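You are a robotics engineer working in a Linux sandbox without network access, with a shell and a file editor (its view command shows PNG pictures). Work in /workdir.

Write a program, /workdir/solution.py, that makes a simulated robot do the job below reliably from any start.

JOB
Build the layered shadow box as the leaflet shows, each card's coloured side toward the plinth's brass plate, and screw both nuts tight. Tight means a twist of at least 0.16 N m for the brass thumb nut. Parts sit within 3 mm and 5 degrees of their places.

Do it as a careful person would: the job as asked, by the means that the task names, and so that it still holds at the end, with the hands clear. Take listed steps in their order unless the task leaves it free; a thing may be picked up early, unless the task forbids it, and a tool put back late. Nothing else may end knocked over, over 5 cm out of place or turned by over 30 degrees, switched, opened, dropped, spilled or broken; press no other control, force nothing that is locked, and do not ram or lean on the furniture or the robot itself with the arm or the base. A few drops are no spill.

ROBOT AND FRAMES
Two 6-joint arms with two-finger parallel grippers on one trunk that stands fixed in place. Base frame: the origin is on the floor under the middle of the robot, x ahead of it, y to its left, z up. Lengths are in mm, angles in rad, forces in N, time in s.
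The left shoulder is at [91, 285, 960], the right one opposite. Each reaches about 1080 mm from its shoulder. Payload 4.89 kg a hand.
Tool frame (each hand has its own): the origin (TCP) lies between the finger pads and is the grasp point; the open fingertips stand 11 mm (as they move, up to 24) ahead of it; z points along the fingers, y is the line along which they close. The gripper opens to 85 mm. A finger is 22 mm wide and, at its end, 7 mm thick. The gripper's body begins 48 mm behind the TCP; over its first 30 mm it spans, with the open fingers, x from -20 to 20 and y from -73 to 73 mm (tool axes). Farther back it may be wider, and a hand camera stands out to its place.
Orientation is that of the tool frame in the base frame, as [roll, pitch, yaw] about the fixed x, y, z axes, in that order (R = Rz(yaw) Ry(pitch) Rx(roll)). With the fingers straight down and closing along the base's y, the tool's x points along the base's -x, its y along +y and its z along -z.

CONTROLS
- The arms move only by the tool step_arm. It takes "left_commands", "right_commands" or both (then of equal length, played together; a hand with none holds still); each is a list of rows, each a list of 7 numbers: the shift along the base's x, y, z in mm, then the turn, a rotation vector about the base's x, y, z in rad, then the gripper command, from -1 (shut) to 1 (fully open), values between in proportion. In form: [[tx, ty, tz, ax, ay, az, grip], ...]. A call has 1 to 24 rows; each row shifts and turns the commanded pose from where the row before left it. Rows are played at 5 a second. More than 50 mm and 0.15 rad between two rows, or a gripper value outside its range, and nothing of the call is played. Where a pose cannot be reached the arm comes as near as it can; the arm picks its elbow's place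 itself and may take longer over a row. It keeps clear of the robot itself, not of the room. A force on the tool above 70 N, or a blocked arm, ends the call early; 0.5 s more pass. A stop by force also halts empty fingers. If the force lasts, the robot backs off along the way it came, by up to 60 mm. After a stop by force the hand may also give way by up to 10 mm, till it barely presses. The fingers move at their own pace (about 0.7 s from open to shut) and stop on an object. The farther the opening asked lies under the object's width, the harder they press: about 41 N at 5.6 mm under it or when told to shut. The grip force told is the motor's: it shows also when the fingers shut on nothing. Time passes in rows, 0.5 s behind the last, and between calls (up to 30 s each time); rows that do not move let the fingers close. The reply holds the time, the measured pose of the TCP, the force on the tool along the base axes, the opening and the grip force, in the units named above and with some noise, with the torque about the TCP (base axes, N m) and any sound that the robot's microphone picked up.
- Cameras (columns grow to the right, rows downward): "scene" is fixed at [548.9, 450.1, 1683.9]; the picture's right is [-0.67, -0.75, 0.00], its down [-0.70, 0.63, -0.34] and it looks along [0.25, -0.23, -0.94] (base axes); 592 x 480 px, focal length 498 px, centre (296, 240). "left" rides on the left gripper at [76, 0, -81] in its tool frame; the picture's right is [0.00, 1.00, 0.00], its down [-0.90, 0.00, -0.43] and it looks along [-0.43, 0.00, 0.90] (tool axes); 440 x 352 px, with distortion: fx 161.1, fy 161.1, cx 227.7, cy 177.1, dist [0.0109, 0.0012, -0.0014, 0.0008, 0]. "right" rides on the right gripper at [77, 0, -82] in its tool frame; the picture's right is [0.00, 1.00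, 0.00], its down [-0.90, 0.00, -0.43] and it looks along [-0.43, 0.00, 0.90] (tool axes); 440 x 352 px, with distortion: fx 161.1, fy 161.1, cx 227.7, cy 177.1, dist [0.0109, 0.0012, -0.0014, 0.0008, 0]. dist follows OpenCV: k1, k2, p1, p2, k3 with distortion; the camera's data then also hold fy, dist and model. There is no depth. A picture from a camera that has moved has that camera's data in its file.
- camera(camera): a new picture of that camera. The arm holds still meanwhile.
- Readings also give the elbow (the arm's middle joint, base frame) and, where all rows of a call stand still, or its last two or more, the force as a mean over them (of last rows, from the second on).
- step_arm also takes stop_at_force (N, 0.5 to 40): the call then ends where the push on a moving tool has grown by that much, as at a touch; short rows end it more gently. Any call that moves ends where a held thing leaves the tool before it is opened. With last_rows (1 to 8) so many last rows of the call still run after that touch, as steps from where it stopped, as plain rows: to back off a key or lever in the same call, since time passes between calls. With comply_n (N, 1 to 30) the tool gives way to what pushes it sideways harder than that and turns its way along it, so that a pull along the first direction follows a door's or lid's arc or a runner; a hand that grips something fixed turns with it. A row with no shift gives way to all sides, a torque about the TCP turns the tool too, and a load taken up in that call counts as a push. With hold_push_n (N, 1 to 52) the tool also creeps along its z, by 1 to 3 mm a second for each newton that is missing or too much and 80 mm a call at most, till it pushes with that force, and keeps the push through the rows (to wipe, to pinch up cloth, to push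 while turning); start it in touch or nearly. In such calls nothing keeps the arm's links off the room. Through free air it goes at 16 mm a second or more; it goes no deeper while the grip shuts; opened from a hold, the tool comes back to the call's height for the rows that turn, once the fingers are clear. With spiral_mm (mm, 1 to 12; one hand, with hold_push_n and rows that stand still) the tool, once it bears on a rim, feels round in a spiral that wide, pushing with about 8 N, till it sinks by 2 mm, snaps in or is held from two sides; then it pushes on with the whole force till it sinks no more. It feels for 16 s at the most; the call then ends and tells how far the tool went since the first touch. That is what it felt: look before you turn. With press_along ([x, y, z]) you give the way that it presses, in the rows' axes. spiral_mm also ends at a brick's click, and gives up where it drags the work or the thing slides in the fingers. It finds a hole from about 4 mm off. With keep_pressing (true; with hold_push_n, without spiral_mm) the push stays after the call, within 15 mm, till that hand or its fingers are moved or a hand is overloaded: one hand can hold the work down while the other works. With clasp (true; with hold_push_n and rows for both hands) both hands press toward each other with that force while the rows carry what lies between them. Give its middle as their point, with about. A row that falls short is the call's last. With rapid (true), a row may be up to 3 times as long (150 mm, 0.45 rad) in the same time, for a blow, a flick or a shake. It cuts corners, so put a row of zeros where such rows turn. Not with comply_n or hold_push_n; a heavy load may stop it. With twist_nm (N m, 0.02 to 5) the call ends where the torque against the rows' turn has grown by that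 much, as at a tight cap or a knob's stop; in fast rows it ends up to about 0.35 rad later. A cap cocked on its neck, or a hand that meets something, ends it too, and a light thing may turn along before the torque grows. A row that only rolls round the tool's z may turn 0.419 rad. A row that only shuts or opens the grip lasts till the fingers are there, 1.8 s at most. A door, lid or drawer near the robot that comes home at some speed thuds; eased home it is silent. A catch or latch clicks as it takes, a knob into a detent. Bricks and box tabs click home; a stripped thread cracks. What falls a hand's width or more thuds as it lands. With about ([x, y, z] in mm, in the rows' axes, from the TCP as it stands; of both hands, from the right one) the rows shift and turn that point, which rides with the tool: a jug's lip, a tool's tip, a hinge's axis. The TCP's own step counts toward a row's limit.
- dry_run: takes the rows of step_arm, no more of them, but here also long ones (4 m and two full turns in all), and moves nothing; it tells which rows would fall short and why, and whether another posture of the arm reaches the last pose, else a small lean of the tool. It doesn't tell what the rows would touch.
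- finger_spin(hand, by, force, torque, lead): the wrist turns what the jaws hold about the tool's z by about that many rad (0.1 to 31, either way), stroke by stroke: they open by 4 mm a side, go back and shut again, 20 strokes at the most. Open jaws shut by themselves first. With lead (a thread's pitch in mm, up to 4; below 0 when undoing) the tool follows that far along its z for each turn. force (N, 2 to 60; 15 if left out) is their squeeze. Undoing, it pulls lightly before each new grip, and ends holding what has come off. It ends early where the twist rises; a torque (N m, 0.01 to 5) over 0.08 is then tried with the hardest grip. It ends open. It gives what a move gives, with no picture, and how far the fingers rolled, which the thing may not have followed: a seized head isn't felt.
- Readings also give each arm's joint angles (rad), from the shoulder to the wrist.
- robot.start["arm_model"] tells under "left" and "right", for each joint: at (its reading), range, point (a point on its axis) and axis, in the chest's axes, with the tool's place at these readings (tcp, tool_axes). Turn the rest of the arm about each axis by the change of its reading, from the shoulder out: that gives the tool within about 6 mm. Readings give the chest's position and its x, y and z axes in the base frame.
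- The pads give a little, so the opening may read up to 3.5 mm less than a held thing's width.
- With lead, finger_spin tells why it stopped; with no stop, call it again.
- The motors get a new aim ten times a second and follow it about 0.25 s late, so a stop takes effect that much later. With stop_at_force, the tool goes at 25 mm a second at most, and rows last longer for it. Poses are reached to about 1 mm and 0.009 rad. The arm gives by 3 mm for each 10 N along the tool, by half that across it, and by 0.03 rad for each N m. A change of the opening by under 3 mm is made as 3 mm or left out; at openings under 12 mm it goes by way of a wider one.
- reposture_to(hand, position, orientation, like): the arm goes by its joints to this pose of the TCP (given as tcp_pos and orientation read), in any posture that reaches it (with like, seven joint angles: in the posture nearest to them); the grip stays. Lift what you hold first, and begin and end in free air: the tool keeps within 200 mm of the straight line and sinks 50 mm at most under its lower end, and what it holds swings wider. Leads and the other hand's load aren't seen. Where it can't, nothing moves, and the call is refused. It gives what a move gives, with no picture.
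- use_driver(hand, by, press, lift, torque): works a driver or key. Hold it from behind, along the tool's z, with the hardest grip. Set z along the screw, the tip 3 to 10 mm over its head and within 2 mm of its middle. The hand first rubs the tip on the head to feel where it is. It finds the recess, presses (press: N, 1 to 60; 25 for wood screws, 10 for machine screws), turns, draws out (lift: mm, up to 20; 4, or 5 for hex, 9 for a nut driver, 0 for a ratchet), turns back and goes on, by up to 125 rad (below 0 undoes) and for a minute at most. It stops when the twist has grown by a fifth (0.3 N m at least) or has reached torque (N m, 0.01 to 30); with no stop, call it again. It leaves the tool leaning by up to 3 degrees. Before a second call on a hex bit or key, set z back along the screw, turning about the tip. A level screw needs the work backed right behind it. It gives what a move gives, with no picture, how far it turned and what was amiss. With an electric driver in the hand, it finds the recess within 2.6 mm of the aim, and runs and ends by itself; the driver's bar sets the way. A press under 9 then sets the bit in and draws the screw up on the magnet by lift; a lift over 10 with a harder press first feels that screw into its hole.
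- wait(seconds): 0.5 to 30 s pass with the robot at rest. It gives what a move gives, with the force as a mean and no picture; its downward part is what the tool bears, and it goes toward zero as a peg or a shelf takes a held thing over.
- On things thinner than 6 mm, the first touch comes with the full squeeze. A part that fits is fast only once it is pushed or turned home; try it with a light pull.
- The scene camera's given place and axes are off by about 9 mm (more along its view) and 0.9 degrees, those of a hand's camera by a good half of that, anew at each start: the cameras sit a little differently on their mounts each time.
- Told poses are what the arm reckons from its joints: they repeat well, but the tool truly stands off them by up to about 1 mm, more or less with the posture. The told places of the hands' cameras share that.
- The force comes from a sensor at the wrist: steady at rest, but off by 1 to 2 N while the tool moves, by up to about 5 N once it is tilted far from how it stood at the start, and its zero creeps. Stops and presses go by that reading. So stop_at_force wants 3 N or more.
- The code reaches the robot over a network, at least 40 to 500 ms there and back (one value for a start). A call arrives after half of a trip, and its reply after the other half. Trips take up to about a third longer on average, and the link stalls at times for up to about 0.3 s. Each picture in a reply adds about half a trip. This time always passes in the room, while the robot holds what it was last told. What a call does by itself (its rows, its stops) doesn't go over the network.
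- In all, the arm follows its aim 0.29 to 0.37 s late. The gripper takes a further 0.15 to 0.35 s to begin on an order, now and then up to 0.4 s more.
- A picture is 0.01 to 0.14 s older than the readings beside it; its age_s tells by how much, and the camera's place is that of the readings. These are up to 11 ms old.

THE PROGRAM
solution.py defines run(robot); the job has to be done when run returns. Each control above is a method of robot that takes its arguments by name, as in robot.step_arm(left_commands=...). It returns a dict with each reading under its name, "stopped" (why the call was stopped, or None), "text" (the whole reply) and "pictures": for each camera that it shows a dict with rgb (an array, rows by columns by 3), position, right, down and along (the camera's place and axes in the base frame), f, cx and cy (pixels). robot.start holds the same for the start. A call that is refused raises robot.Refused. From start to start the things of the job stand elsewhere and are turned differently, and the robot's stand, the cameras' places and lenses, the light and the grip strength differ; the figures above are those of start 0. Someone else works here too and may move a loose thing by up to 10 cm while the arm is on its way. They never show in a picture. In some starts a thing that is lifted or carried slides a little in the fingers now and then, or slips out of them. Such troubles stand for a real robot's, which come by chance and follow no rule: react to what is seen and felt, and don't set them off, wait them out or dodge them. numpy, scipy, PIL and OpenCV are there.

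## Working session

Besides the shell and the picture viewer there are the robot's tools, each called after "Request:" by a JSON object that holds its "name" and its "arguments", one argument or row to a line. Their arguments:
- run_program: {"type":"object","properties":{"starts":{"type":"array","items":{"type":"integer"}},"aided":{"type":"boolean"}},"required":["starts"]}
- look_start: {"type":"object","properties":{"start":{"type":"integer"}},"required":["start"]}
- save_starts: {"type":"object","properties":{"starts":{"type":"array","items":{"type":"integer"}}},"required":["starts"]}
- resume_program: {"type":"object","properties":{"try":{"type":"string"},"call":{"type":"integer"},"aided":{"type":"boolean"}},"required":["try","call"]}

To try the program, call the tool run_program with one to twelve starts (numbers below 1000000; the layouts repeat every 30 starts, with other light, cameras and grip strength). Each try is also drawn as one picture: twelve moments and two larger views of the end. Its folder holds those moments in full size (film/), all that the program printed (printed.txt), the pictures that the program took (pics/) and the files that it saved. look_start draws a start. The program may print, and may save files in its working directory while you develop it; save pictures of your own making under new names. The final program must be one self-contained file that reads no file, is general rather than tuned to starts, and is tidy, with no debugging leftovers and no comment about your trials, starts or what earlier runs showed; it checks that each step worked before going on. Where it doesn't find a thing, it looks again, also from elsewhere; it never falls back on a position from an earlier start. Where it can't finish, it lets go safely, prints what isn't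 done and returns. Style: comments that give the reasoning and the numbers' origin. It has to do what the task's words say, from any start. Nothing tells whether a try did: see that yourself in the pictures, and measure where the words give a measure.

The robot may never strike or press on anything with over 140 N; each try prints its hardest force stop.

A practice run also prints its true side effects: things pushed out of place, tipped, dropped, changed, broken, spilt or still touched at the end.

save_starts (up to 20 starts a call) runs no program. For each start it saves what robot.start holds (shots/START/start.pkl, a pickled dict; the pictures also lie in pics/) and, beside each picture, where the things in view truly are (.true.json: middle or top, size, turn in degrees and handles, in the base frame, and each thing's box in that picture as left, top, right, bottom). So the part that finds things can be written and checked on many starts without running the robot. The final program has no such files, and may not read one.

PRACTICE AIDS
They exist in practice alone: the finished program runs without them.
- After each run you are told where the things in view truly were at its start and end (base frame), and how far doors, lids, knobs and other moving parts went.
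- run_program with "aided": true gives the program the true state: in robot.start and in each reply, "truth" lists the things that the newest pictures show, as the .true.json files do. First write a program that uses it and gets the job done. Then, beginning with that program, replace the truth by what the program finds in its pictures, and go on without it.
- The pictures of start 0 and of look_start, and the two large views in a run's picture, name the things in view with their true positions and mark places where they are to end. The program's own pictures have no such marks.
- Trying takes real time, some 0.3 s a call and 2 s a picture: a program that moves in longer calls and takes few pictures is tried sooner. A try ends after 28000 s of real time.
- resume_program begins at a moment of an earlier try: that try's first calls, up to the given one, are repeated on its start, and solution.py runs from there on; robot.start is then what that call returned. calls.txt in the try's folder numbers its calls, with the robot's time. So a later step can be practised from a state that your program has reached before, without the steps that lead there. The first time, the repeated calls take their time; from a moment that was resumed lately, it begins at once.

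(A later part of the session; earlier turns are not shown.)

Request:
{"name": "run_program", "arguments": {
  "starts": [0],
  "aided": true
}}

```text
start 0: the program ran to its end; ended at 42 s after 35 calls; force stops 0; side effects: none; picture: runs/004_start0/film.png
truly, at the start (base frame, mm): weighted plinth middle [855.0, 255.0, 820.0], turned -90.0 degrees; grooved side wall middle [719.0, 73.0, 799.0], turned 180.0 degrees; grooved side wall middle [659.0, 73.0, 799.0], turned 0.0 degrees; yellow sky card middle [790.0, 437.0, 799.0], turned -90.0 degrees; pink mountain card middle [795.0, 73.0, 799.0], turned -90.0 degrees; purple hill card middle [930.0, 437.0, 799.0], turned -90.0 degrees; blue sail card middle [930.0, 73.0, 799.0], turned -90.0 degrees; green tree card middle [860.0, 437.0, 799.0], turned -90.0 degrees; black grass card middle [720.0, 437.0, 799.0], turned -90.0 degrees; clear pane middle [862.0, 73.0, 799.0], turned -90.0 degrees; crested roof middle [694.0, 255.0, 768.0], turned -90.0 degrees; brass thumb nut middle [635.0, 559.0, 747.0], turned 175.0 degrees; brass thumb nut middle [822.0, 420.0, 756.0], turned 10.0 degrees
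truly, at the end (base frame, mm): weighted plinth middle [855.0, 255.0, 820.0], turned -90.0 degrees; grooved side wall middle [719.0, 73.0, 799.0], turned 180.0 degrees; grooved side wall middle [659.0, 73.0, 799.0], turned 0.0 degrees; yellow sky card middle [790.0, 437.0, 799.0], turned -90.0 degrees; pink mountain card middle [795.0, 73.0, 799.0], turned -90.0 degrees; purple hill card middle [930.0, 437.0, 799.0], turned -90.0 degrees; blue sail card middle [930.0, 73.0, 799.0], turned -90.0 degrees; green tree card middle [860.0, 437.0, 799.0], turned -90.0 degrees; black grass card middle [720.0, 437.0, 799.0], turned -90.0 degrees; clear pane middle [862.0, 73.0, 799.0], turned -90.0 degrees; crested roof middle [694.0, 255.0, 768.0], turned -90.0 degrees; brass thumb nut middle [635.0, 559.0, 747.0], turned 175.0 degrees; brass thumb nut middle [822.0, 420.0, 756.0], turned 10.0 degrees; cream project board middle [790.0, 255.0, 754.0], turned -90.0 degrees; shadow box leaflet middle [1079.0, 255.0, 873.0], turned -90.0 degrees
 999.8] [-0.07  0.22 -0.26] 9.7 [0.6, 0.0, -1.5] [0.037, 0.927, 0.0, 0.833, 2.367, 1.587, 0.026] 5.481485366821289
3 [1000, 150, 1000] [ 999.8  149.9 1000.1] [ 0.17 -0.12  0.21] 12.0 [0.9, -0.2, -1.1] [0.168, 1.021, 0.0, 0.654, 2.281, 1.67, 0.138] 6.849760055541992
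4 [970, 150, 900] [970.4 149.6 899.9] [-0.17 -0.01 -0.21] 14.1 [1.4, -0.6, -0.9] [0.171, 1.009, 0.0, 0.941, 2.555, 1.665, 0.14] 8.202334880828857
5 [970, 255, 900] [970.1 255.4 900.4] [-0.26 -0.18  0.25] 16.4 [0.7, -0.6, -1.5] [0.04, 0.935, 0.0, 1.087, 2.637, 1.593, 0.038] 9.59466814994812
6 [970, 360, 900] [969.8 359.9 900. ] [ 0.17  0.22 -0.32] 18.5 [1.0, -0.7, -1.0] [-0.096, 0.901, 0.0, 1.155, 2.662, 1.517, -0.084] 10.907021284103394
7 [850, 255, 940] [849.9 254.9 940. ] [ 0.32 -0.06 -0.09] 21.2 [0.7, 0.4, -0.2] [0.04, 0.817, 0.0, 0.932, 1.751, 1.576, 0.038] 12.656127452850342
8 [780, 255, 900] [780.1 255.2 900.1] [-0.32 -0.17  0.32] 23.3 [0.3, -0.1, -0.6] [0.04, 0.67, 0.0, 1.299, 1.972, 1.566, 0.045] 14.024784564971924
9 [760, 255, 830] [759.9 255.  829.8] [ 0.03  0.17 -0.21] 25.4 [0.5, 0.2, 0.5] [0.044, 0.709, 0.0, 1.428, 2.133, 1.571, 0.04] 15.548565864562988
10 [700, 255, 900] [700.1 254.4 899.8] [0.03 0.   0.26] 27.5 [0.3, 0.2, -0.5] [0.049, 0.503, 0.0, 1.576, 2.079, 1.571, 0.052] 16.832122564315796
11 [690, 73, 900] [689.4  73.5 899.8] [ 0.09 -0.11 -0.15] 30.2 [0.3, 0.8, -0.4] [0.316, 0.627, 0.0, 1.372, 1.998, 1.573, 0.312] 18.375625133514404
12 [690, 73, 870] [690.1  73.  870.9] [ 0.09 -0.11 -0.15] 31.9 [0.0, 0.0, 0.0] [0.316, 0.66, 0.0, 1.398, 2.058, 1.573, 0.312] 19.509742736816406
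13 [620, 73, 870] [636.   73.  869.8] [-0.32 -0.    0.26] 33.9 [0.9, 0.4, -0.5] [0.34, 0.562, 0.0, 1.569, 2.133, 1.566, 0.344] 20.71476721763611
14 [720, 255, 950] [720.2 255.8 950.5] [ 0.21  0.11 -0.21] 36.8 [0.3, -0.2, -0.5] [0.047, 0.496, 0.0, 1.445, 1.937, 1.574, 0.042] 22.330533981323242
STOP stopped in row 7 (left hand): the arm was blocked (forearm on something outside); the commanded pose is now the measured one
15 [720, 437, 900] [720.5 429.7 901.2] [-0.09  0.11 -0.49] 39.5 [0.4, -0.1, -0.3] [-0.22, 0.501, 0.0, 1.574, 2.072, 1.569, -0.229] 23.888244152069092
STOP stopped in row 2 (left hand): the arm was blocked (forearm on something outside); the commanded pose is now the measured one
16 [820, 437, 900] [724.6 429.6 901.3] [-0.09  0.11 -0.49] 41.0 [0.2, 0.2, -0.2] [-0.218, 0.51, 0.0, 1.559, 2.066, 1.569, -0.227] 24.93465828895569
taken dict_keys(['stopped', 'text', 'taken', 'truth', 'pictures'])
```

```bash
cd /workdir; ls runs/004_start0 runs/004_start0/pics | head -60; head -40 runs/004_start0/printed.txt; cat runs/004_start0/calls.txt | head -5
cat > dev/mont.py <<'E'
import sys,cv2,numpy as np,pickle
def load(f):
    if f.endswith('.pkl'):
        r=pickle.load(open(f,'rb')); return list(r['pictures'].values())[0]['rgb'][:,:,::-1].copy()
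    return cv2.imread(f)
def mont(ims,cols,s=1,out='/tmp/a.png',names=None):
    ims=[cv2.resize(i,None,fx=s,fy=s,interpolation=cv2.INTER_CUBIC) for i in ims]
    H=max(i.shape[0] for i in ims);W=max(i.shape[1] for i in ims)
    ims=[cv2.copyMakeBorder(i,0,H-i.shape[0],0,W-i.shape[1],0) for i in ims]
    if names:
        for i,n in zip(ims,names): cv2.putText(i,str(n),(3,14),0,.5,(0,0,255),1)
    while len(ims)%cols: ims.append(ims[0]*0)
    cv2.imwrite(out,np.vstack([np.hstack(ims[i:i+cols]) for i in range(0,len(ims),cols)]))
if __name__=='__main__':
    mont([load(f) for f in sys.argv[4:]],int(sys.argv[2]),float(sys.argv[3]),sys.argv[1],[f.split('/')[-1] for f in sys.argv[4:]])
E
cd runs/004_start0; python3 ../../dev/mont.py /tmp/a.png 2 2 v1.pkl v3.pkl v4.pkl v6.pkl;  python3 ../../dev/mont.py /tmp/b.png 2 2 v7.pkl v9.pkl v10.pkl v12.pkl
```

```text
runs/004_start0:
calls.txt
film
film.png
pics
printed.txt
solution.py
v0.pkl
v1.pkl
v10.pkl
v11.pkl
v12.pkl
v13.pkl
v14.pkl
v15.pkl
v16.pkl
v2.pkl
v3.pkl
v4.pkl
v5.pkl
v6.pkl
v7.pkl
v8.pkl
v9.pkl

runs/004_start0/pics:
000_left.json
000_left.png
000_right.json
000_right.png
000_scene.json
000_scene.png
003_left.json
003_left.png
006_left.json
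006_left.png
008_left.json
008_left.png
010_left.json
010_left.png
013_left.json
013_left.png
015_left.json
015_left.png
018_left.json
018_left.png
020_left.json
020_left.png
022_left.json
022_left.png
025_left.json
025_left.png
027_left.json
027_left.png
030_left.json
030_left.png
032_left.json
032_left.png
034_left.json
034_left.png
t: 2.2
left_tcp_pos: [649.6, 299.3, 1039.6]
left_orientation: [-3.141, -0.002, 3.142]
left_ft_force: [-0.4, 0.0, -0.3]
left_wrist_torque: [-0.01, -0.05, 0.0]
left_opening: 85.1
left_finger_force: 0.1
left_joint angles: [-0.023, 0.251, 0.0, 1.552, 1.801, 1.571, -0.023]
left_elbow: [165.9, 415.0, 1372.0]
right_tcp_pos: [560.3, -15.7, 1032.2]
right_orientation: [-3.141, 0.002, -3.141]
right_ft_force: [-0.3, -0.5, -0.7]
right_wrist_torque: [0.06, -0.05, 0.0]
right_opening: 85.1
right_finger_force: 0.0
right_joint angles: [0.469, 0.351, 0.0, 1.438, 1.791, 1.571, 0.469]
right_elbow: [187.0, -348.2, 1358.8]
left joints allow a turn about the tool's z of: [2.967, -2.967]
chest position: [-0.0, -0.2, 960.0]
chest axes: [[1.0, -0.0001, 0.0001], [0.0001, 1.0, 0.0], [-0.0001, 0.0, 1.0]] [] 1.0148355960845947
0 [860, 360, 1010] [ 859.8  361.1 1009.6] [ 0.03 -0.01  0.11] 4.7 [0.5, -0.4, -1.0] [-0.115, 0.536, 0.0, 1.497, 2.642, 1.506, -0.093] 2.1484813690185547
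1 [1000, 380, 1000] [ 999.9  379.5 1000.6] [ 0.17 -0.12  0.08] 7.2 [0.3, -0.3, -1.0] [-0.117, 0.878, 0.0, 0.925, 2.412, 1.506, -0.096] 3.663147449493408
2 [1000, 255, 1000] [1000.   256.1  999.8] [-0.07  0.22 -0.26] 9.7 [0.6, 0.0, -1.5] [0.037, 0.927, 0.0, 0.833, 2.367, 1.587, 0.026] 5.481485366821289
3 [1000, 150, 1000] [ 999.8  149.9 1000.1] [ 0.17 -0.12  0.21] 12.0 [0.9, -0.2, -1.1] [0.168, 1.021, 0.0, 0.654, 2.281, 1.67, 0.138] 6.849760055541992
4 [970, 150, 900] [970.4 149.6 899.9] [-0.17 -0.01 -0.21] 14.1 [1.4, -0.6, -0.9] [0.171, 1.009, 0.0, 0.941, 2.555, 1.665, 0.14] 8.202334880828857
5 [970, 255, 900] [970.1 255.4 900.4] [-0.26 -0.18  0.25] 16.4 [0.7, -0.6, -1.5] [0.04, 0.935, 0.0, 1.087, 2.637, 1.593, 0.038] 9.59466814994812
6 [970, 360, 900] [969.8 359.9 900. ] [ 0.17  0.22 -0.32] 18.5 [1.0, -0.7, -1.0] [-0.096, 0.901, 0.0, 1.155, 2.662, 1.517, -0.084] 10.907021284103394
7 [850, 255, 940] [849.9 254.9 940. ] [ 0.32 -0.06 -0.09] 21.2 [0.7, 0.4, -0.2] [0.04, 0.817, 0.0, 0.932, 1.751, 1.576, 0.038] 12.656127452850342
8 [780, 255, 900] [780.1 255.2 900.1] [-0.32 -0.17  0.32] 23.3 [0.3, -0.1, -0.6] [0.04, 0.67, 0.0, 1.299, 1.972, 1.566, 0.045] 14.024784564971924
9 [760, 255, 830] [759.9 255.  829.8] [ 0.03  0.17 -0.21] 25.4 [0.5, 0.2, 0.5] [0.044, 0.709, 0.0, 1.428, 2.133, 1.571, 0.04] 15.548565864562988
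10 [700, 255, 900] [700.1 254.4 899.8] [0.03 0.   0.26] 27.5 [0.3, 0.2, -0.5] [0.049, 0.503, 0.0, 1.576, 2.079, 1.571, 0.052] 16.832122564315796
11 [690, 73, 900] [689.4  73.5 899.8] [ 0.09 -0.11 -0.15] 30.2 [0.3, 0.8, -0.4] [0.316, 0.627, 0.0, 1.372, 1.998, 1.573, 0.312] 18.375625133514404
12 [690, 73, 870] [690.1  73.  870.9] [ 0.09 -0.11 -0.15] 31.9 [0.0, 0.0, 0.0] [0.316, 0.66, 0.0, 1.398, 2.058, 1.573, 0.312] 19.509742736816406
13 [620, 73, 870] [636.   73.  869.8] [-0.32 -0.    0.26] 33.9 [0.9, 0.4, -0.5] [0.34, 0.562, 0.0, 1.569, 2.133, 1.566, 0.344] 20.71476721763611
14 [720, 255, 950] [720.2 255.8 950.5] [ 0.21  0.11 -0.21] 36.8 [0.3, -0.2, -0.5] [0.047, 0.496, 0.0, 1.445, 1.937, 1.574, 0.042] 22.330533981323242
STOP stopped in row 7 (left hand): the arm was blocked (forearm on something outside); the commanded pose is now the measured one
15 [720, 437, 900] [720.5 429.7 901.2] [-0.09  0.11 -0.49] 39.5 [0.4, -0.1, -0.3] [-0.22, 0.501, 0.0, 1.574, 2.072, 1.569, -0.229] 23.888244152069092
STOP stopped in row 2 (left hand): the arm was blocked (forearm on something outside); the commanded pose is now the measured one
16 [820, 437, 900] [724.6 429.6 901.3] [-0.09  0.11 -0.49] 41.0 [0.2, 0.2, -0.2] [-0.218, 0.51, 0.0, 1.559, 2.066, 1.569, -0.227] 24.93465828895569
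taken dict_keys(['stopped', 'text', 'taken', 'truth', 'pictures'])
1 2.2 s step_arm
2 4.7 s step_arm
3 5.0 s camera
4 7.2 s step_arm
5 7.5 s camera
```

View /tmp/a.png

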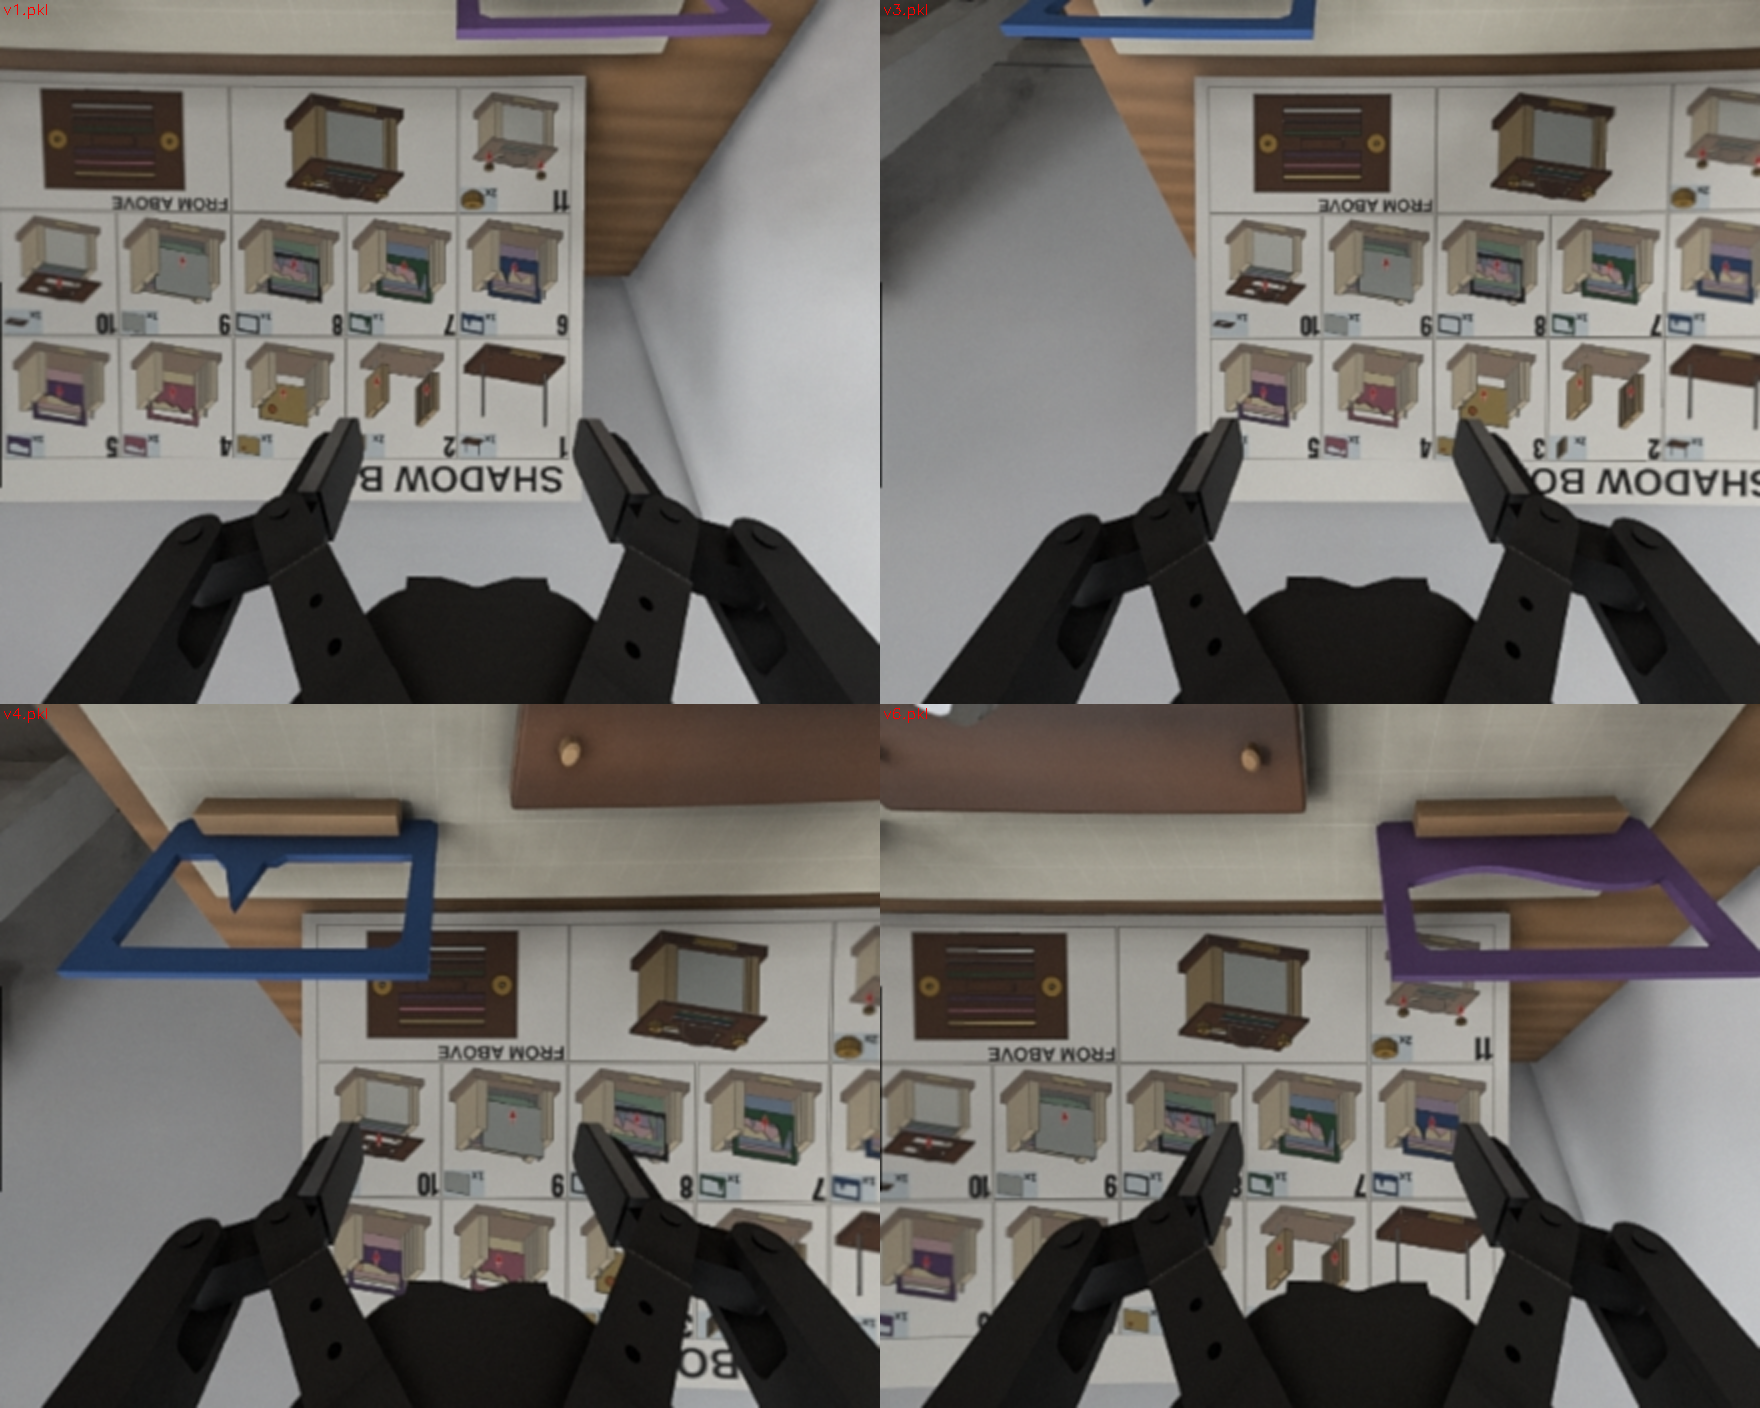

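View /tmp/b.png

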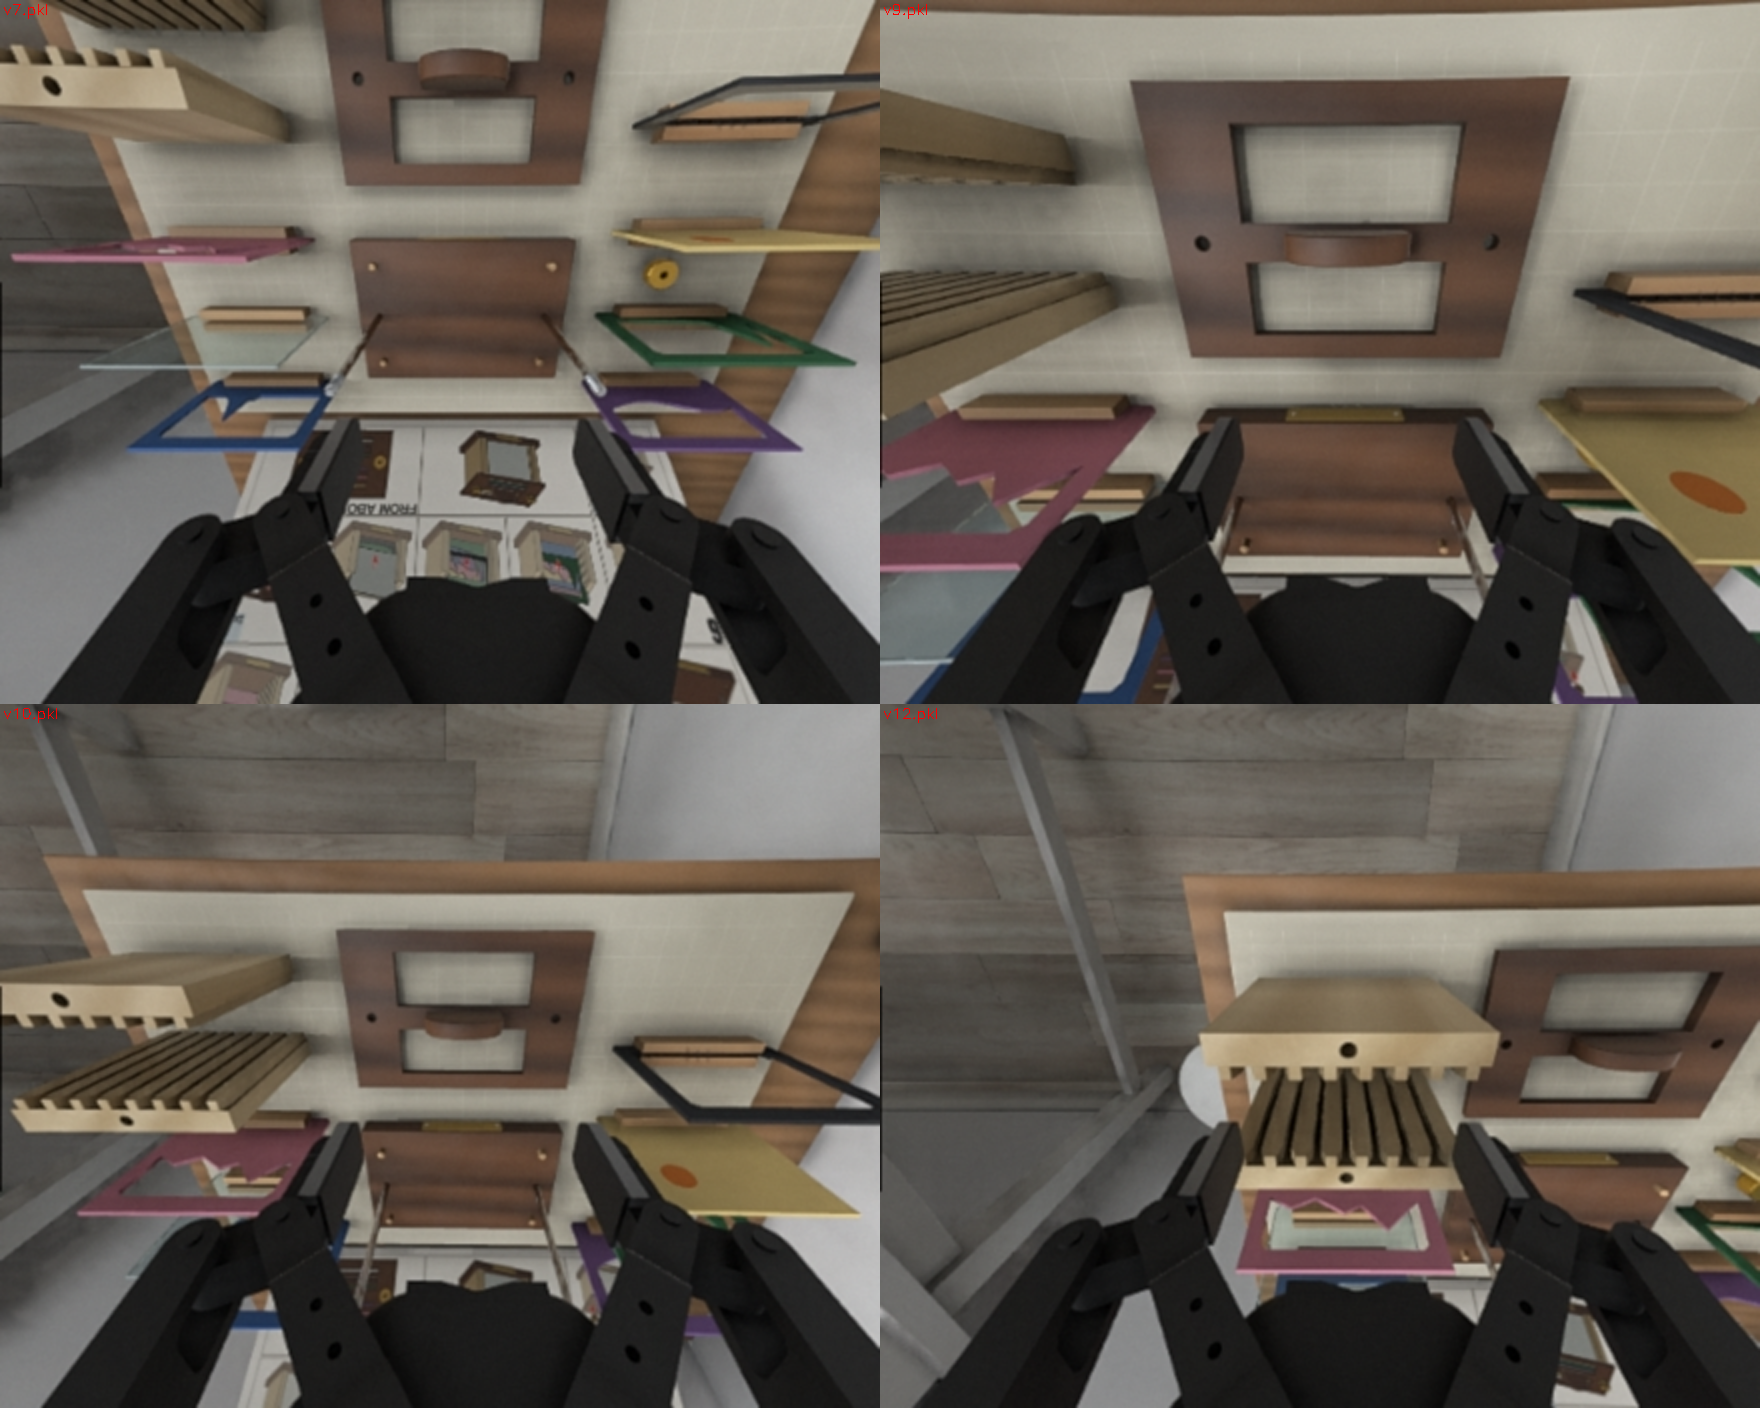

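```bash
cd /workdir
cat > dev/exlib.py <<'E'
import numpy as np, cv2, pickle, time
from scipy.spatial.transform import Rotation as Rot
np.set_printoptions(precision=2,suppress=True)
DOWN=np.diag([-1.,1,-1])
def rx(a): return Rot.from_euler('x',a,degrees=True).as_matrix()
def ry(a): return Rot.from_euler('y',a,degrees=True).as_matrix()
def rz(a): return Rot.from_euler('z',a,degrees=True).as_matrix()
class Arm:
    def __init__(s,robot,hand):
        s.r=robot;s.h=hand;s.last=robot.start;s.grip=1.0;s.n=0;s.sync()
    def sync(s): s.cp=s.p;s.cR=s.R
    @property
    def p(s): return np.array(s.last[s.h+'_tcp_pos'])
    @property
    def R(s): return Rot.from_euler('xyz',s.last[s.h+'_orientation']).as_matrix()
    @property
    def F(s): return np.array(s.last[s.h+'_ft_force'])
    def err(s): return s.p-s.cp, np.degrees(Rot.from_matrix(s.R@s.cR.T).as_rotvec())
    def rows(s,rows,**k):
        s.last=s.r.step_arm(**{s.h+'_commands':rows},**k);return s.last
    def go(s,p=None,R=None,grip=None,step=35,turn=0.12,hold=1,**k):
        if grip is not None: s.grip=grip
        d=np.zeros(3) if p is None else np.array(p,float)-s.cp
        w=np.zeros(3) if R is None else Rot.from_matrix(R@s.cR.T).as_rotvec()
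        n=max(1,int(np.ceil(max(np.linalg.norm(d)/step,np.linalg.norm(w)/turn))))
        rows=[[*map(float,d/n),*map(float,w/n),s.grip]]*n+[[0,0,0,0,0,0,s.grip]]*hold
        s.cp=s.cp+d; s.cR=Rot.from_rotvec(w).as_matrix()@s.cR
        while rows:
            s.rows(rows[:24],**k);rows=rows[24:]
            if s.last['stopped']: print('STOP',s.last['stopped']);s.sync();break
        return s.last
    def shot(s,name,cam=None):
        r=s.r.camera(camera=cam or s.h)
        r['state']={k:v for k,v in s.last.items() if k not in('pictures','text')}
        pickle.dump(r,open(f'{name}.pkl','wb'))
        return r
    def show(s,tag=''):
        e=s.err(); print(tag,'t',s.last['t'],'p',s.p,'e',e[0],e[1],'F',s.F,'T',s.last[s.h+'_wrist_torque'],'op',s.last[s.h+'_opening'],s.last[s.h+'_finger_force'],'q',s.last[s.h+'_joint angles'])
E
cat > dev/ex2.py <<'E'
def run(robot):
    Rr=Arm(robot,'right'); Rr.go([480,-250,1050])
    L=Arm(robot,'left')
    L.go([700,255,950],DOWN); L.show()
    for i in range(2): L.go(); L.show('still')
    for d in ([0.3,0,0],[0.3,0,0],[0.3,0,0],[0.3,0,0],[-0.3,0,0],[-0.3,0,0],[0,0.3,0],[0,0.3,0],[0,0.3,0],[0,-1,0],[0,0,1],[0,0,-1],[0,0,10],[0,0,-10]):
        L.go(L.cp+d); L.show(str(d))
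    for i in range(4): L.go(R=rx(0.15)@L.cR); L.show('rx')
    L.go(R=DOWN)
    def camat(c,R): return np.array(c)-R@np.array([76,0,-81])
    V=[]
    R=ry(-15)@DOWN
    V+=[(camat([655,73,935],R),R),(camat([715,73,935],R),R),(camat([690,100,935],R),R)]
    R=rz(90)@ry(-15)@DOWN
    V+=[(camat([690,73,945],R),R)]
    R=rz(-90)@ry(-15)@DOWN
    V+=[(camat([690,73,945],R),R),(camat([860,150,985],R),R),(camat([860,255,985],R),R),(camat([860,400,985],R),R)]
    R=rz(90)@DOWN
    V+=[(camat([860,255,1000],R),R),(camat([860,110,1000],R),R),(camat([760,255,1000],R),R)]
    R=rz(160)@DOWN
    V+=[([760,255,920],R),([720,380,900],R),([720,130,900],R)]
    R=ry(-15)@DOWN
    V+=[([750,255,950],DOWN),(camat([694,255,860],R),R),(camat([660,255,860],R),R),(camat([820,255,880],R),R)]
    V+=[([850,255,920],DOWN),([850,190,905],DOWN),([850,320,905],DOWN),([880,400,880],DOWN)]
    for i,(p,R) in enumerate(V):
        if i in (4,): L.go(R=DOWN)
        if i in (8,): L.go([780,255,930],DOWN)
        L.go(p,R); L.show(str(i)); L.shot(f'v{i}')
    L.go([750,255,950],DOWN)
    for g in (0,-0.5,-0.7,-0.8,-0.85,-0.9,-1,-0.85):
        L.go(grip=g,hold=0); L.show(f'g{g}')
        if g in(0,-0.5,-1): L.shot(f'g{g}')
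    print(robot.dry_run(left_commands=[[300,0,0,0,0,0,1]])['text'])
E
cat dev/exlib.py dev/ex2.py > solution.py
```

```text
(no output)
```

Request:
{"name": "run_program", "arguments": {
  "starts": [0],
  "aided": true
}}

```text
start 0: the program ran to its end; ended at 122 s after 83 calls; force stops 0; side effects: none; picture: runs/005_start0/film.png
truly, at the start (base frame, mm): weighted plinth middle [855.0, 255.0, 820.0], turned -90.0 degrees; grooved side wall middle [719.0, 73.0, 799.0], turned 180.0 degrees; grooved side wall middle [659.0, 73.0, 799.0], turned 0.0 degrees; yellow sky card middle [790.0, 437.0, 799.0], turned -90.0 degrees; pink mountain card middle [795.0, 73.0, 799.0], turned -90.0 degrees; purple hill card middle [930.0, 437.0, 799.0], turned -90.0 degrees; blue sail card middle [930.0, 73.0, 799.0], turned -90.0 degrees; green tree card middle [860.0, 437.0, 799.0], turned -90.0 degrees; black grass card middle [720.0, 437.0, 799.0], turned -90.0 degrees; clear pane middle [862.0, 73.0, 799.0], turned -90.0 degrees; crested roof middle [694.0, 255.0, 768.0], turned -90.0 degrees; brass thumb nut middle [635.0, 559.0, 747.0], turned 175.0 degrees; brass thumb nut middle [822.0, 420.0, 756.0], turned 10.0 degrees
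truly, at the end (base frame, mm): weighted plinth middle [786.0, 219.0, 837.0], turned -38.0 degrees; grooved side wall middle [719.0, 73.0, 799.0], turned 180.0 degrees; grooved side wall middle [659.0, 73.0, 799.0], turned 0.0 degrees; yellow sky card middle [790.0, 437.0, 799.0], turned -90.0 degrees; pink mountain card middle [795.0, 70.0, 799.0], turned -89.0 degrees; purple hill card middle [930.0, 437.0, 799.0], turned -90.0 degrees; blue sail card middle [930.0, 73.0, 799.0], turned -90.0 degrees; green tree card middle [860.0, 437.0, 799.0], turned -90.0 degrees; black grass card middle [720.0, 437.0, 799.0], turned -90.0 degrees; clear pane middle [862.0, 73.0, 799.0], turned -90.0 degrees; crested roof middle [694.0, 255.0, 768.0], turned -90.0 degrees; brass thumb nut middle [635.0, 559.0, 747.0], turned 175.0 degrees; brass thumb nut middle [822.0, 420.0, 756.0], turned 10.0 degrees; cream project board middle [790.0, 255.0, 754.0], turned -90.0 degrees; shadow box leaflet middle [1079.0, 255.0, 873.0], turned -90.0 degrees
 1.688, 2.628, 1.585, 0.044]
17 t 95.2 p [912.8 254.4 824.6] e [-1.57 -0.6   3.17] [ 0.2  -0.07 -0.21] F [-2.9 -0.3  3.4] T [-0.05, -0.14, -0.04] op 85.1 0.4 q [0.04, 0.956, 0.0, 1.07, 2.29, 1.583, 0.033]
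18 t 97.4 p [848.6 254.  920.4] e [-1.4 -1.   0.4] [-0.02  0.11 -0.21] F [ 0.3  0.1 -0.4] T [-0.02, 0.05, -0.02] op 85.1 0.1 q [0.04, 0.826, 0.0, 0.965, 1.789, 1.571, 0.037]
19 t 99.3 p [848.6 189.4 905.7] e [-1.4 -0.6  0.7] [-0.02  0.11 -0.21] F [ 0.   0.4 -0.2] T [-0.05, 0.01, 0.0] op 85.1 0.0 q [0.12, 0.881, 0.0, 0.901, 1.78, 1.571, 0.117]
20 t 101.7 p [848.5 319.8 905.9] e [-1.5 -0.2  0.9] [-0.09  0.11 -0.21] F [ 0.4 -0.5 -0.5] T [0.08, 0.06, 0.0] op 85.1 0.0 q [-0.044, 0.806, 0.0, 1.038, 1.843, 1.569, -0.045]
21 t 103.7 p [878.8 399.9 880.6] e [-1.2 -0.1  0.6] [-0.09  0.11 -0.21] F [ 0.1 -0.1 -0.4] T [0.01, 0.01, -0.01] op 85.1 0.1 q [-0.14, 0.892, 0.0, 0.949, 1.838, 1.569, -0.143]
g0 t 108.2 p [748.4 254.5 951. ] e [-1.6 -0.5  1. ] [-0.02  0.11 -0.21] F [-0.1  0.6 -0.5] T [-0.08, -0.01, -0.01] op 42.3 0.1 q [0.045, 0.557, 0.0, 1.344, 1.899, 1.571, 0.042]
g-0.5 t 110.3 p [748.4 254.5 951. ] e [-1.6 -0.5  1. ] [-0.02  0.11 -0.21] F [-0.2  0.6 -0.5] T [-0.08, -0.02, -0.01] op 21.6 0.1 q [0.045, 0.557, 0.0, 1.344, 1.899, 1.571, 0.042]
g-0.7 t 112.2 p [748.4 254.5 951. ] e [-1.6 -0.5  1. ] [-0.02  0.11 -0.21] F [-0.2  0.4 -0.5] T [-0.06, -0.03, -0.01] op 12.4 0.0 q [0.045, 0.557, 0.0, 1.344, 1.899, 1.571, 0.042]
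g-0.8 t 114.0 p [748.4 254.5 951. ] e [-1.6 -0.5  1. ] [-0.02  0.11 -0.21] F [-0.2  0.5 -0.3] T [-0.07, -0.03, -0.01] op 8.7 0.0 q [0.045, 0.557, 0.0, 1.344, 1.899, 1.571, 0.042]
g-0.85 t 115.9 p [748.4 254.5 951. ] e [-1.6 -0.5  1. ] [-0.02  0.11 -0.21] F [-0.1  0.4 -0.3] T [-0.05, -0.01, -0.01] op 6.4 0.1 q [0.045, 0.557, 0.0, 1.344, 1.899, 1.571, 0.042]
g-0.9 t 117.6 p [748.4 254.5 951. ] e [-1.6 -0.5  1. ] [-0.02  0.11 -0.21] F [-0.3  0.6 -0.6] T [-0.08, -0.04, -0.01] op 4.4 0.1 q [0.045, 0.557, 0.0, 1.344, 1.899, 1.571, 0.042]
g-1 t 119.2 p [748.4 254.5 951. ] e [-1.6 -0.5  1. ] [-0.02  0.11 -0.21] F [-0.4  0.4 -0.4] T [-0.05, -0.04, -0.01] op 0.0 33.0 q [0.045, 0.557, 0.0, 1.344, 1.899, 1.571, 0.042]
g-0.85 t 121.7 p [748.4 254.5 951. ] e [-1.6 -0.5  1. ] [-0.02  0.11 -0.21] F [-0.2  0.3 -0.5] T [-0.05, -0.02, -0.01] op 6.0 0.2 q [0.045, 0.557, 0.0, 1.344, 1.899, 1.571, 0.042]
left hand would fall short: row 1 (row 1: joint 3 at its end (1 is at the shoulder); short by 110.0 mm and 0.0 rad; no clear posture reaches the last pose from here)
```

```bash
cd /workdir/runs/005_start0; cut -c1-150 printed.txt | head -41; python3 ../../dev/mont.py /tmp/a.png 3 1.3 v0.pkl v1.pkl v3.pkl v5.pkl v6.pkl v8.pkl v11.pkl v12.pkl v13.pkl v15.pkl v17.pkl g-1.pkl
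```

```text
 t 5.3 p [699.8 254.9 950. ] e [-0.2 -0.1  0. ] [-0.03 -0.    0.02] F [-0.7  0.1 -0.4] T [-0.02, -0.08, 0.0] op 85.1 0.0 q [0.049, 0.45, 0.0, 1.513, 1
still t 6.6 p [699.9 254.8 949.8] e [-0.1 -0.2 -0.2] [-0.03 -0.    0.02] F [-0.2 -0.1 -0.4] T [0.0, -0.01, 0.0] op 85.1 0.1 q [0.049, 0.45, 0.0, 1.513
still t 7.9 p [699.9 254.8 949.8] e [-0.1 -0.2 -0.2] [-0.03 -0.    0.02] F [-0.2 -0.1 -0.4] T [0.01, 0.0, 0.0] op 85.1 0.0 q [0.049, 0.45, 0.0, 1.513,
[0.3, 0, 0] t 9.2 p [699.9 254.8 949.8] e [-0.4 -0.2 -0.2] [-0.03 -0.    0.02] F [-0.2  0.1 -0.1] T [-0.03, 0.0, -0.01] op 85.1 0.1 q [0.049, 0.45, 0.
[0.3, 0, 0] t 10.5 p [699.9 254.8 949.8] e [-0.7 -0.2 -0.2] [-0.03 -0.    0.02] F [-0.5 -0.1 -0.3] T [0.0, -0.06, 0.0] op 85.1 0.1 q [0.049, 0.45, 0.0
[0.3, 0, 0] t 11.9 p [699.9 254.8 949.8] e [-1.  -0.2 -0.2] [-0.03 -0.    0.02] F [-0.2  0.  -0.1] T [0.0, -0.01, 0.0] op 85.1 0.2 q [0.049, 0.45, 0.0
[0.3, 0, 0] t 13.2 p [700.8 254.9 950. ] e [-0.4 -0.1  0. ] [-0.03 -0.    0.02] F [-0.3  0.  -0.6] T [-0.01, -0.03, -0.01] op 85.1 0.1 q [0.049, 0.454
[-0.3, 0, 0] t 14.5 p [700.8 254.9 950. ] e [-0.1 -0.1  0. ] [-0.03 -0.    0.02] F [-0.4  0.  -0.6] T [-0.02, -0.04, 0.0] op 85.1 0.1 q [0.049, 0.454,
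[-0.3, 0, 0] t 15.8 p [700.8 254.9 950. ] e [ 0.2 -0.1  0. ] [-0.03 -0.    0.02] F [-0.3 -0.1 -0.4] T [0.0, -0.03, 0.0] op 85.1 0.1 q [0.049, 0.454, 0
[0, 0.3, 0] t 17.1 p [700.3 255.4 950.1] e [-0.3  0.1  0.1] [-0.03 -0.    0.02] F [ 0.3  0.1 -0.5] T [-0.01, 0.04, -0.01] op 85.1 0.1 q [0.047, 0.452,
[0, 0.3, 0] t 18.4 p [700.3 255.3 950. ] e [-0.3 -0.3  0. ] [-0.03 -0.    0.02] F [ 0.1  0.2 -0.3] T [-0.03, 0.02, 0.0] op 85.1 0.0 q [0.047, 0.452, 0
[0, 0.3, 0] t 19.7 p [700.3 255.3 950. ] e [-0.3 -0.6  0. ] [-0.03 -0.    0.02] F [ 0.3  0.  -0.5] T [0.0, 0.03, -0.01] op 85.1 0.1 q [0.047, 0.452, 0
[0, -1, 0] t 21.0 p [700.3 255.3 950. ] e [-0.3  0.4  0. ] [-0.03 -0.    0.02] F [ 0.   0.3 -0.5] T [-0.04, 0.0, 0.0] op 85.1 0.0 q [0.047, 0.452, 0.0
[0, 0, 1] t 22.3 p [700.5 255.4 951.1] e [-0.1  0.5  0.1] [-0.03 -0.    0.02] F [ 0.1  0.3 -0.7] T [-0.04, 0.02, -0.01] op 85.1 0.1 q [0.047, 0.45, 0.
[0, 0, -1] t 23.6 p [700.5 255.2 950.1] e [-0.1  0.3  0.1] [-0.03 -0.    0.02] F [-0.2  0.  -0.7] T [0.0, -0.04, -0.01] op 85.1 0.2 q [0.047, 0.452, 0
[0, 0, 10] t 24.9 p [700.3 255.2 960.3] e [-0.3  0.3  0.3] [-0.03 -0.    0.02] F [ 0.4 -0.4 -0.7] T [0.06, 0.06, -0.01] op 85.1 0.0 q [0.047, 0.442, 0
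[0, 0, -10] t 26.2 p [700.4 255.1 950.5] e [-0.2  0.2  0.5] [-0.03 -0.    0.02] F [ 0.   0.3 -0.1] T [-0.04, 0.0, 0.01] op 85.1 0.0 q [0.047, 0.45, 0.
rx t 27.5 p [700.3 255.1 950.5] e [-0.3  0.2  0.5] [-0.18 -0.    0.02] F [0.  0.3 0. ] T [-0.03, 0.01, 0.01] op 85.1 0.1 q [0.047, 0.45, 0.0, 1.513, 1
rx t 28.8 p [700.3 255.1 950.4] e [-0.3  0.2  0.4] [-0.33 -0.    0.02] F [-0.1  0.2  0.1] T [-0.04, 0.0, 0.0] op 85.1 0.1 q [0.047, 0.45, 0.0, 1.513, 
rx t 30.1 p [700.3 255.2 950.5] e [-0.3  0.3  0.5] [ 0.16  0.11 -0.03] F [ 0.3  0.1 -0.1] T [0.0, 0.05, 0.01] op 85.1 0.0 q [0.051, 0.452, 0.0, 1.51, 
rx t 31.4 p [700.3 255.2 950.5] e [-0.3  0.3  0.5] [-0.11  0.   -0.03] F [ 0.4  0.1 -0.3] T [-0.01, 0.08, 0.01] op 85.1 0.0 q [0.051, 0.452, 0.0, 1.51
0 t 35.0 p [748.8  72.9 876.3] e [-0.57 -0.1  -0.13] [0.2  0.22 0.14] F [-0.3  0.3 -0.4] T [-0.04, -0.03, -0.02] op 85.1 0.1 q [0.318, 0.691, 0.0, 1.4
1 t 37.0 p [808.7  73.  876.1] e [-0.67  0.   -0.33] [0.09 0.33 0.11] F [ 0.  -0.2 -1. ] T [0.02, -0.03, 0.0] op 85.1 0.0 q [0.293, 0.806, 0.0, 1.206,
2 t 38.9 p [784.6 100.1 876.4] e [ 0.23  0.1  -0.03] [0.09 0.22 0.11] F [ 0.2 -0.1 -0.9] T [0.03, -0.01, -0.01] op 85.1 0.1 q [0.267, 0.731, 0.0, 1.34
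3 t 43.2 p [690.  167.  886.6] e [ 0.   -0.37  0.17] [0.18 0.09 0.07] F [ 0.1 -0.1  0. ] T [0.03, 0.01, 0.01] op 85.1 0.0 q [0.274, 0.613, 0.0, 1.435,
4 t 51.4 p [690.  -21.7 885.9] e [ 0.   -0.33 -0.53] [ 0.1  -0.02 -0.21] F [ 0.   0.3 -0.2] T [-0.05, 0.0, -0.02] op 85.1 0.1 q [0.36, 0.698, 0.0, 1.3
5 t 54.1 p [859.6  55.2 926.1] e [-0.4  -0.43 -0.33] [ 0.1   0.09 -0.13] F [ 0.5  0.2 -0.9] T [-0.07, 0.08, -0.04] op 85.1 0.1 q [0.204, 0.988, 0.0, 0
6 t 56.2 p [859.9 160.1 926.4] e [-0.1  -0.53 -0.03] [-0.01  0.03 -0.11] F [ 1.  -0.1 -0.5] T [-0.01, 0.13, -0.06] op 85.1 0.1 q [0.079, 0.88, 0.0, 0.
7 t 58.7 p [860.1 305.4 926.8] e [ 0.1  -0.23  0.37] [-0.01  0.03 -0.11] F [ 1.1 -0.1 -0.5] T [-0.01, 0.12, -0.05] op 85.1 0.1 q [-0.103, 0.813, 0.0, 
8 t 66.9 p [860.1 330.2 919. ] e [ 0.1 -0.8  0. ] [0.06 0.09 0.22] F [ 0.  -0.4 -0.8] T [0.05, -0.02, 0.0] op 85.1 0.0 q [-0.054, 0.826, 0.0, 0.969, 1
9 t 69.4 p [859.9 185.2 919. ] e [-0.1 -0.8  0. ] [0.17 0.09 0.22] F [ 0.3  0.7 -0.2] T [-0.09, 0.05, 0.0] op 85.1 0.1 q [0.124, 0.911, 0.0, 0.81, 1.7
10 t 72.1 p [759.8 330.4 919.4] e [-0.2 -0.6  0.4] [0.06 0.09 0.22] F [ 0.3 -0.1 -0.3] T [0.01, 0.04, 0.0] op 85.1 0.1 q [-0.063, 0.579, 0.0, 1.396, 1
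11 t 75.8 p [759.8 254.2 920.3] e [-0.2 -0.8  0.3] [0.01 0.12 0.18] F [-0.3  0.4 -0.3] T [-0.06, -0.03, -0.01] op 85.1 0.1 q [0.045, 0.609, 0.0, 1.344
12 t 78.1 p [719.5 379.6 900.9] e [-0.5 -0.4  0.9] [0.01 0.12 0.12] F [-0.1 -0.6 -0.5] T [0.08, -0.01, -0.02] op 85.1 0.1 q [-0.143, 0.501, 0.0, 1.574
13 t 81.2 p [719.4 129.2 900.6] e [-0.6 -0.8  0.6] [0.12 0.08 0.12] F [-0.1  0.6 -0.2] T [-0.08, 0.0, -0.01] op 85.1 0.0 q [0.229, 0.632, 0.0, 1.36, 1
14 t 88.4 p [748.3 254.8 950.9] e [-1.7 -0.2  0.9] [-0.21  0.   -0.21] F [ 0.  -0.2 -0.5] T [0.04, 0.0, -0.01] op 85.1 0.1 q [0.044, 0.557, 0.0, 1.346
15 t 91.0 p [787.  254.5 802.5] e [-1.37 -0.5   1.07] [ 0.2   0.1  -0.15] F [-0.5 -0.1 -0.8] T [0.0, -0.08, -0.01] op 85.1 0.1 q [0.047, 0.737, 0.0, 1
16 t 92.7 p [753.3 255.2 802.7] e [-1.07  0.2   1.27] [ 0.2  -0.01 -0.15] F [ 0.5 -0.1 -0.9] T [0.02, 0.04, 0.0] op 85.1 0.1 q [0.049, 0.679, 0.0, 1.6
17 t 95.2 p [912.8 254.4 824.6] e [-1.57 -0.6   3.17] [ 0.2  -0.07 -0.21] F [-2.9 -0.3  3.4] T [-0.05, -0.14, -0.04] op 85.1 0.4 q [0.04, 0.956, 0.0, 
18 t 97.4 p [848.6 254.  920.4] e [-1.4 -1.   0.4] [-0.02  0.11 -0.21] F [ 0.3  0.1 -0.4] T [-0.02, 0.05, -0.02] op 85.1 0.1 q [0.04, 0.826, 0.0, 0.96
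19 t 99.3 p [848.6 189.4 905.7] e [-1.4 -0.6  0.7] [-0.02  0.11 -0.21] F [ 0.   0.4 -0.2] T [-0.05, 0.01, 0.0] op 85.1 0.0 q [0.12, 0.881, 0.0, 0.901,
```

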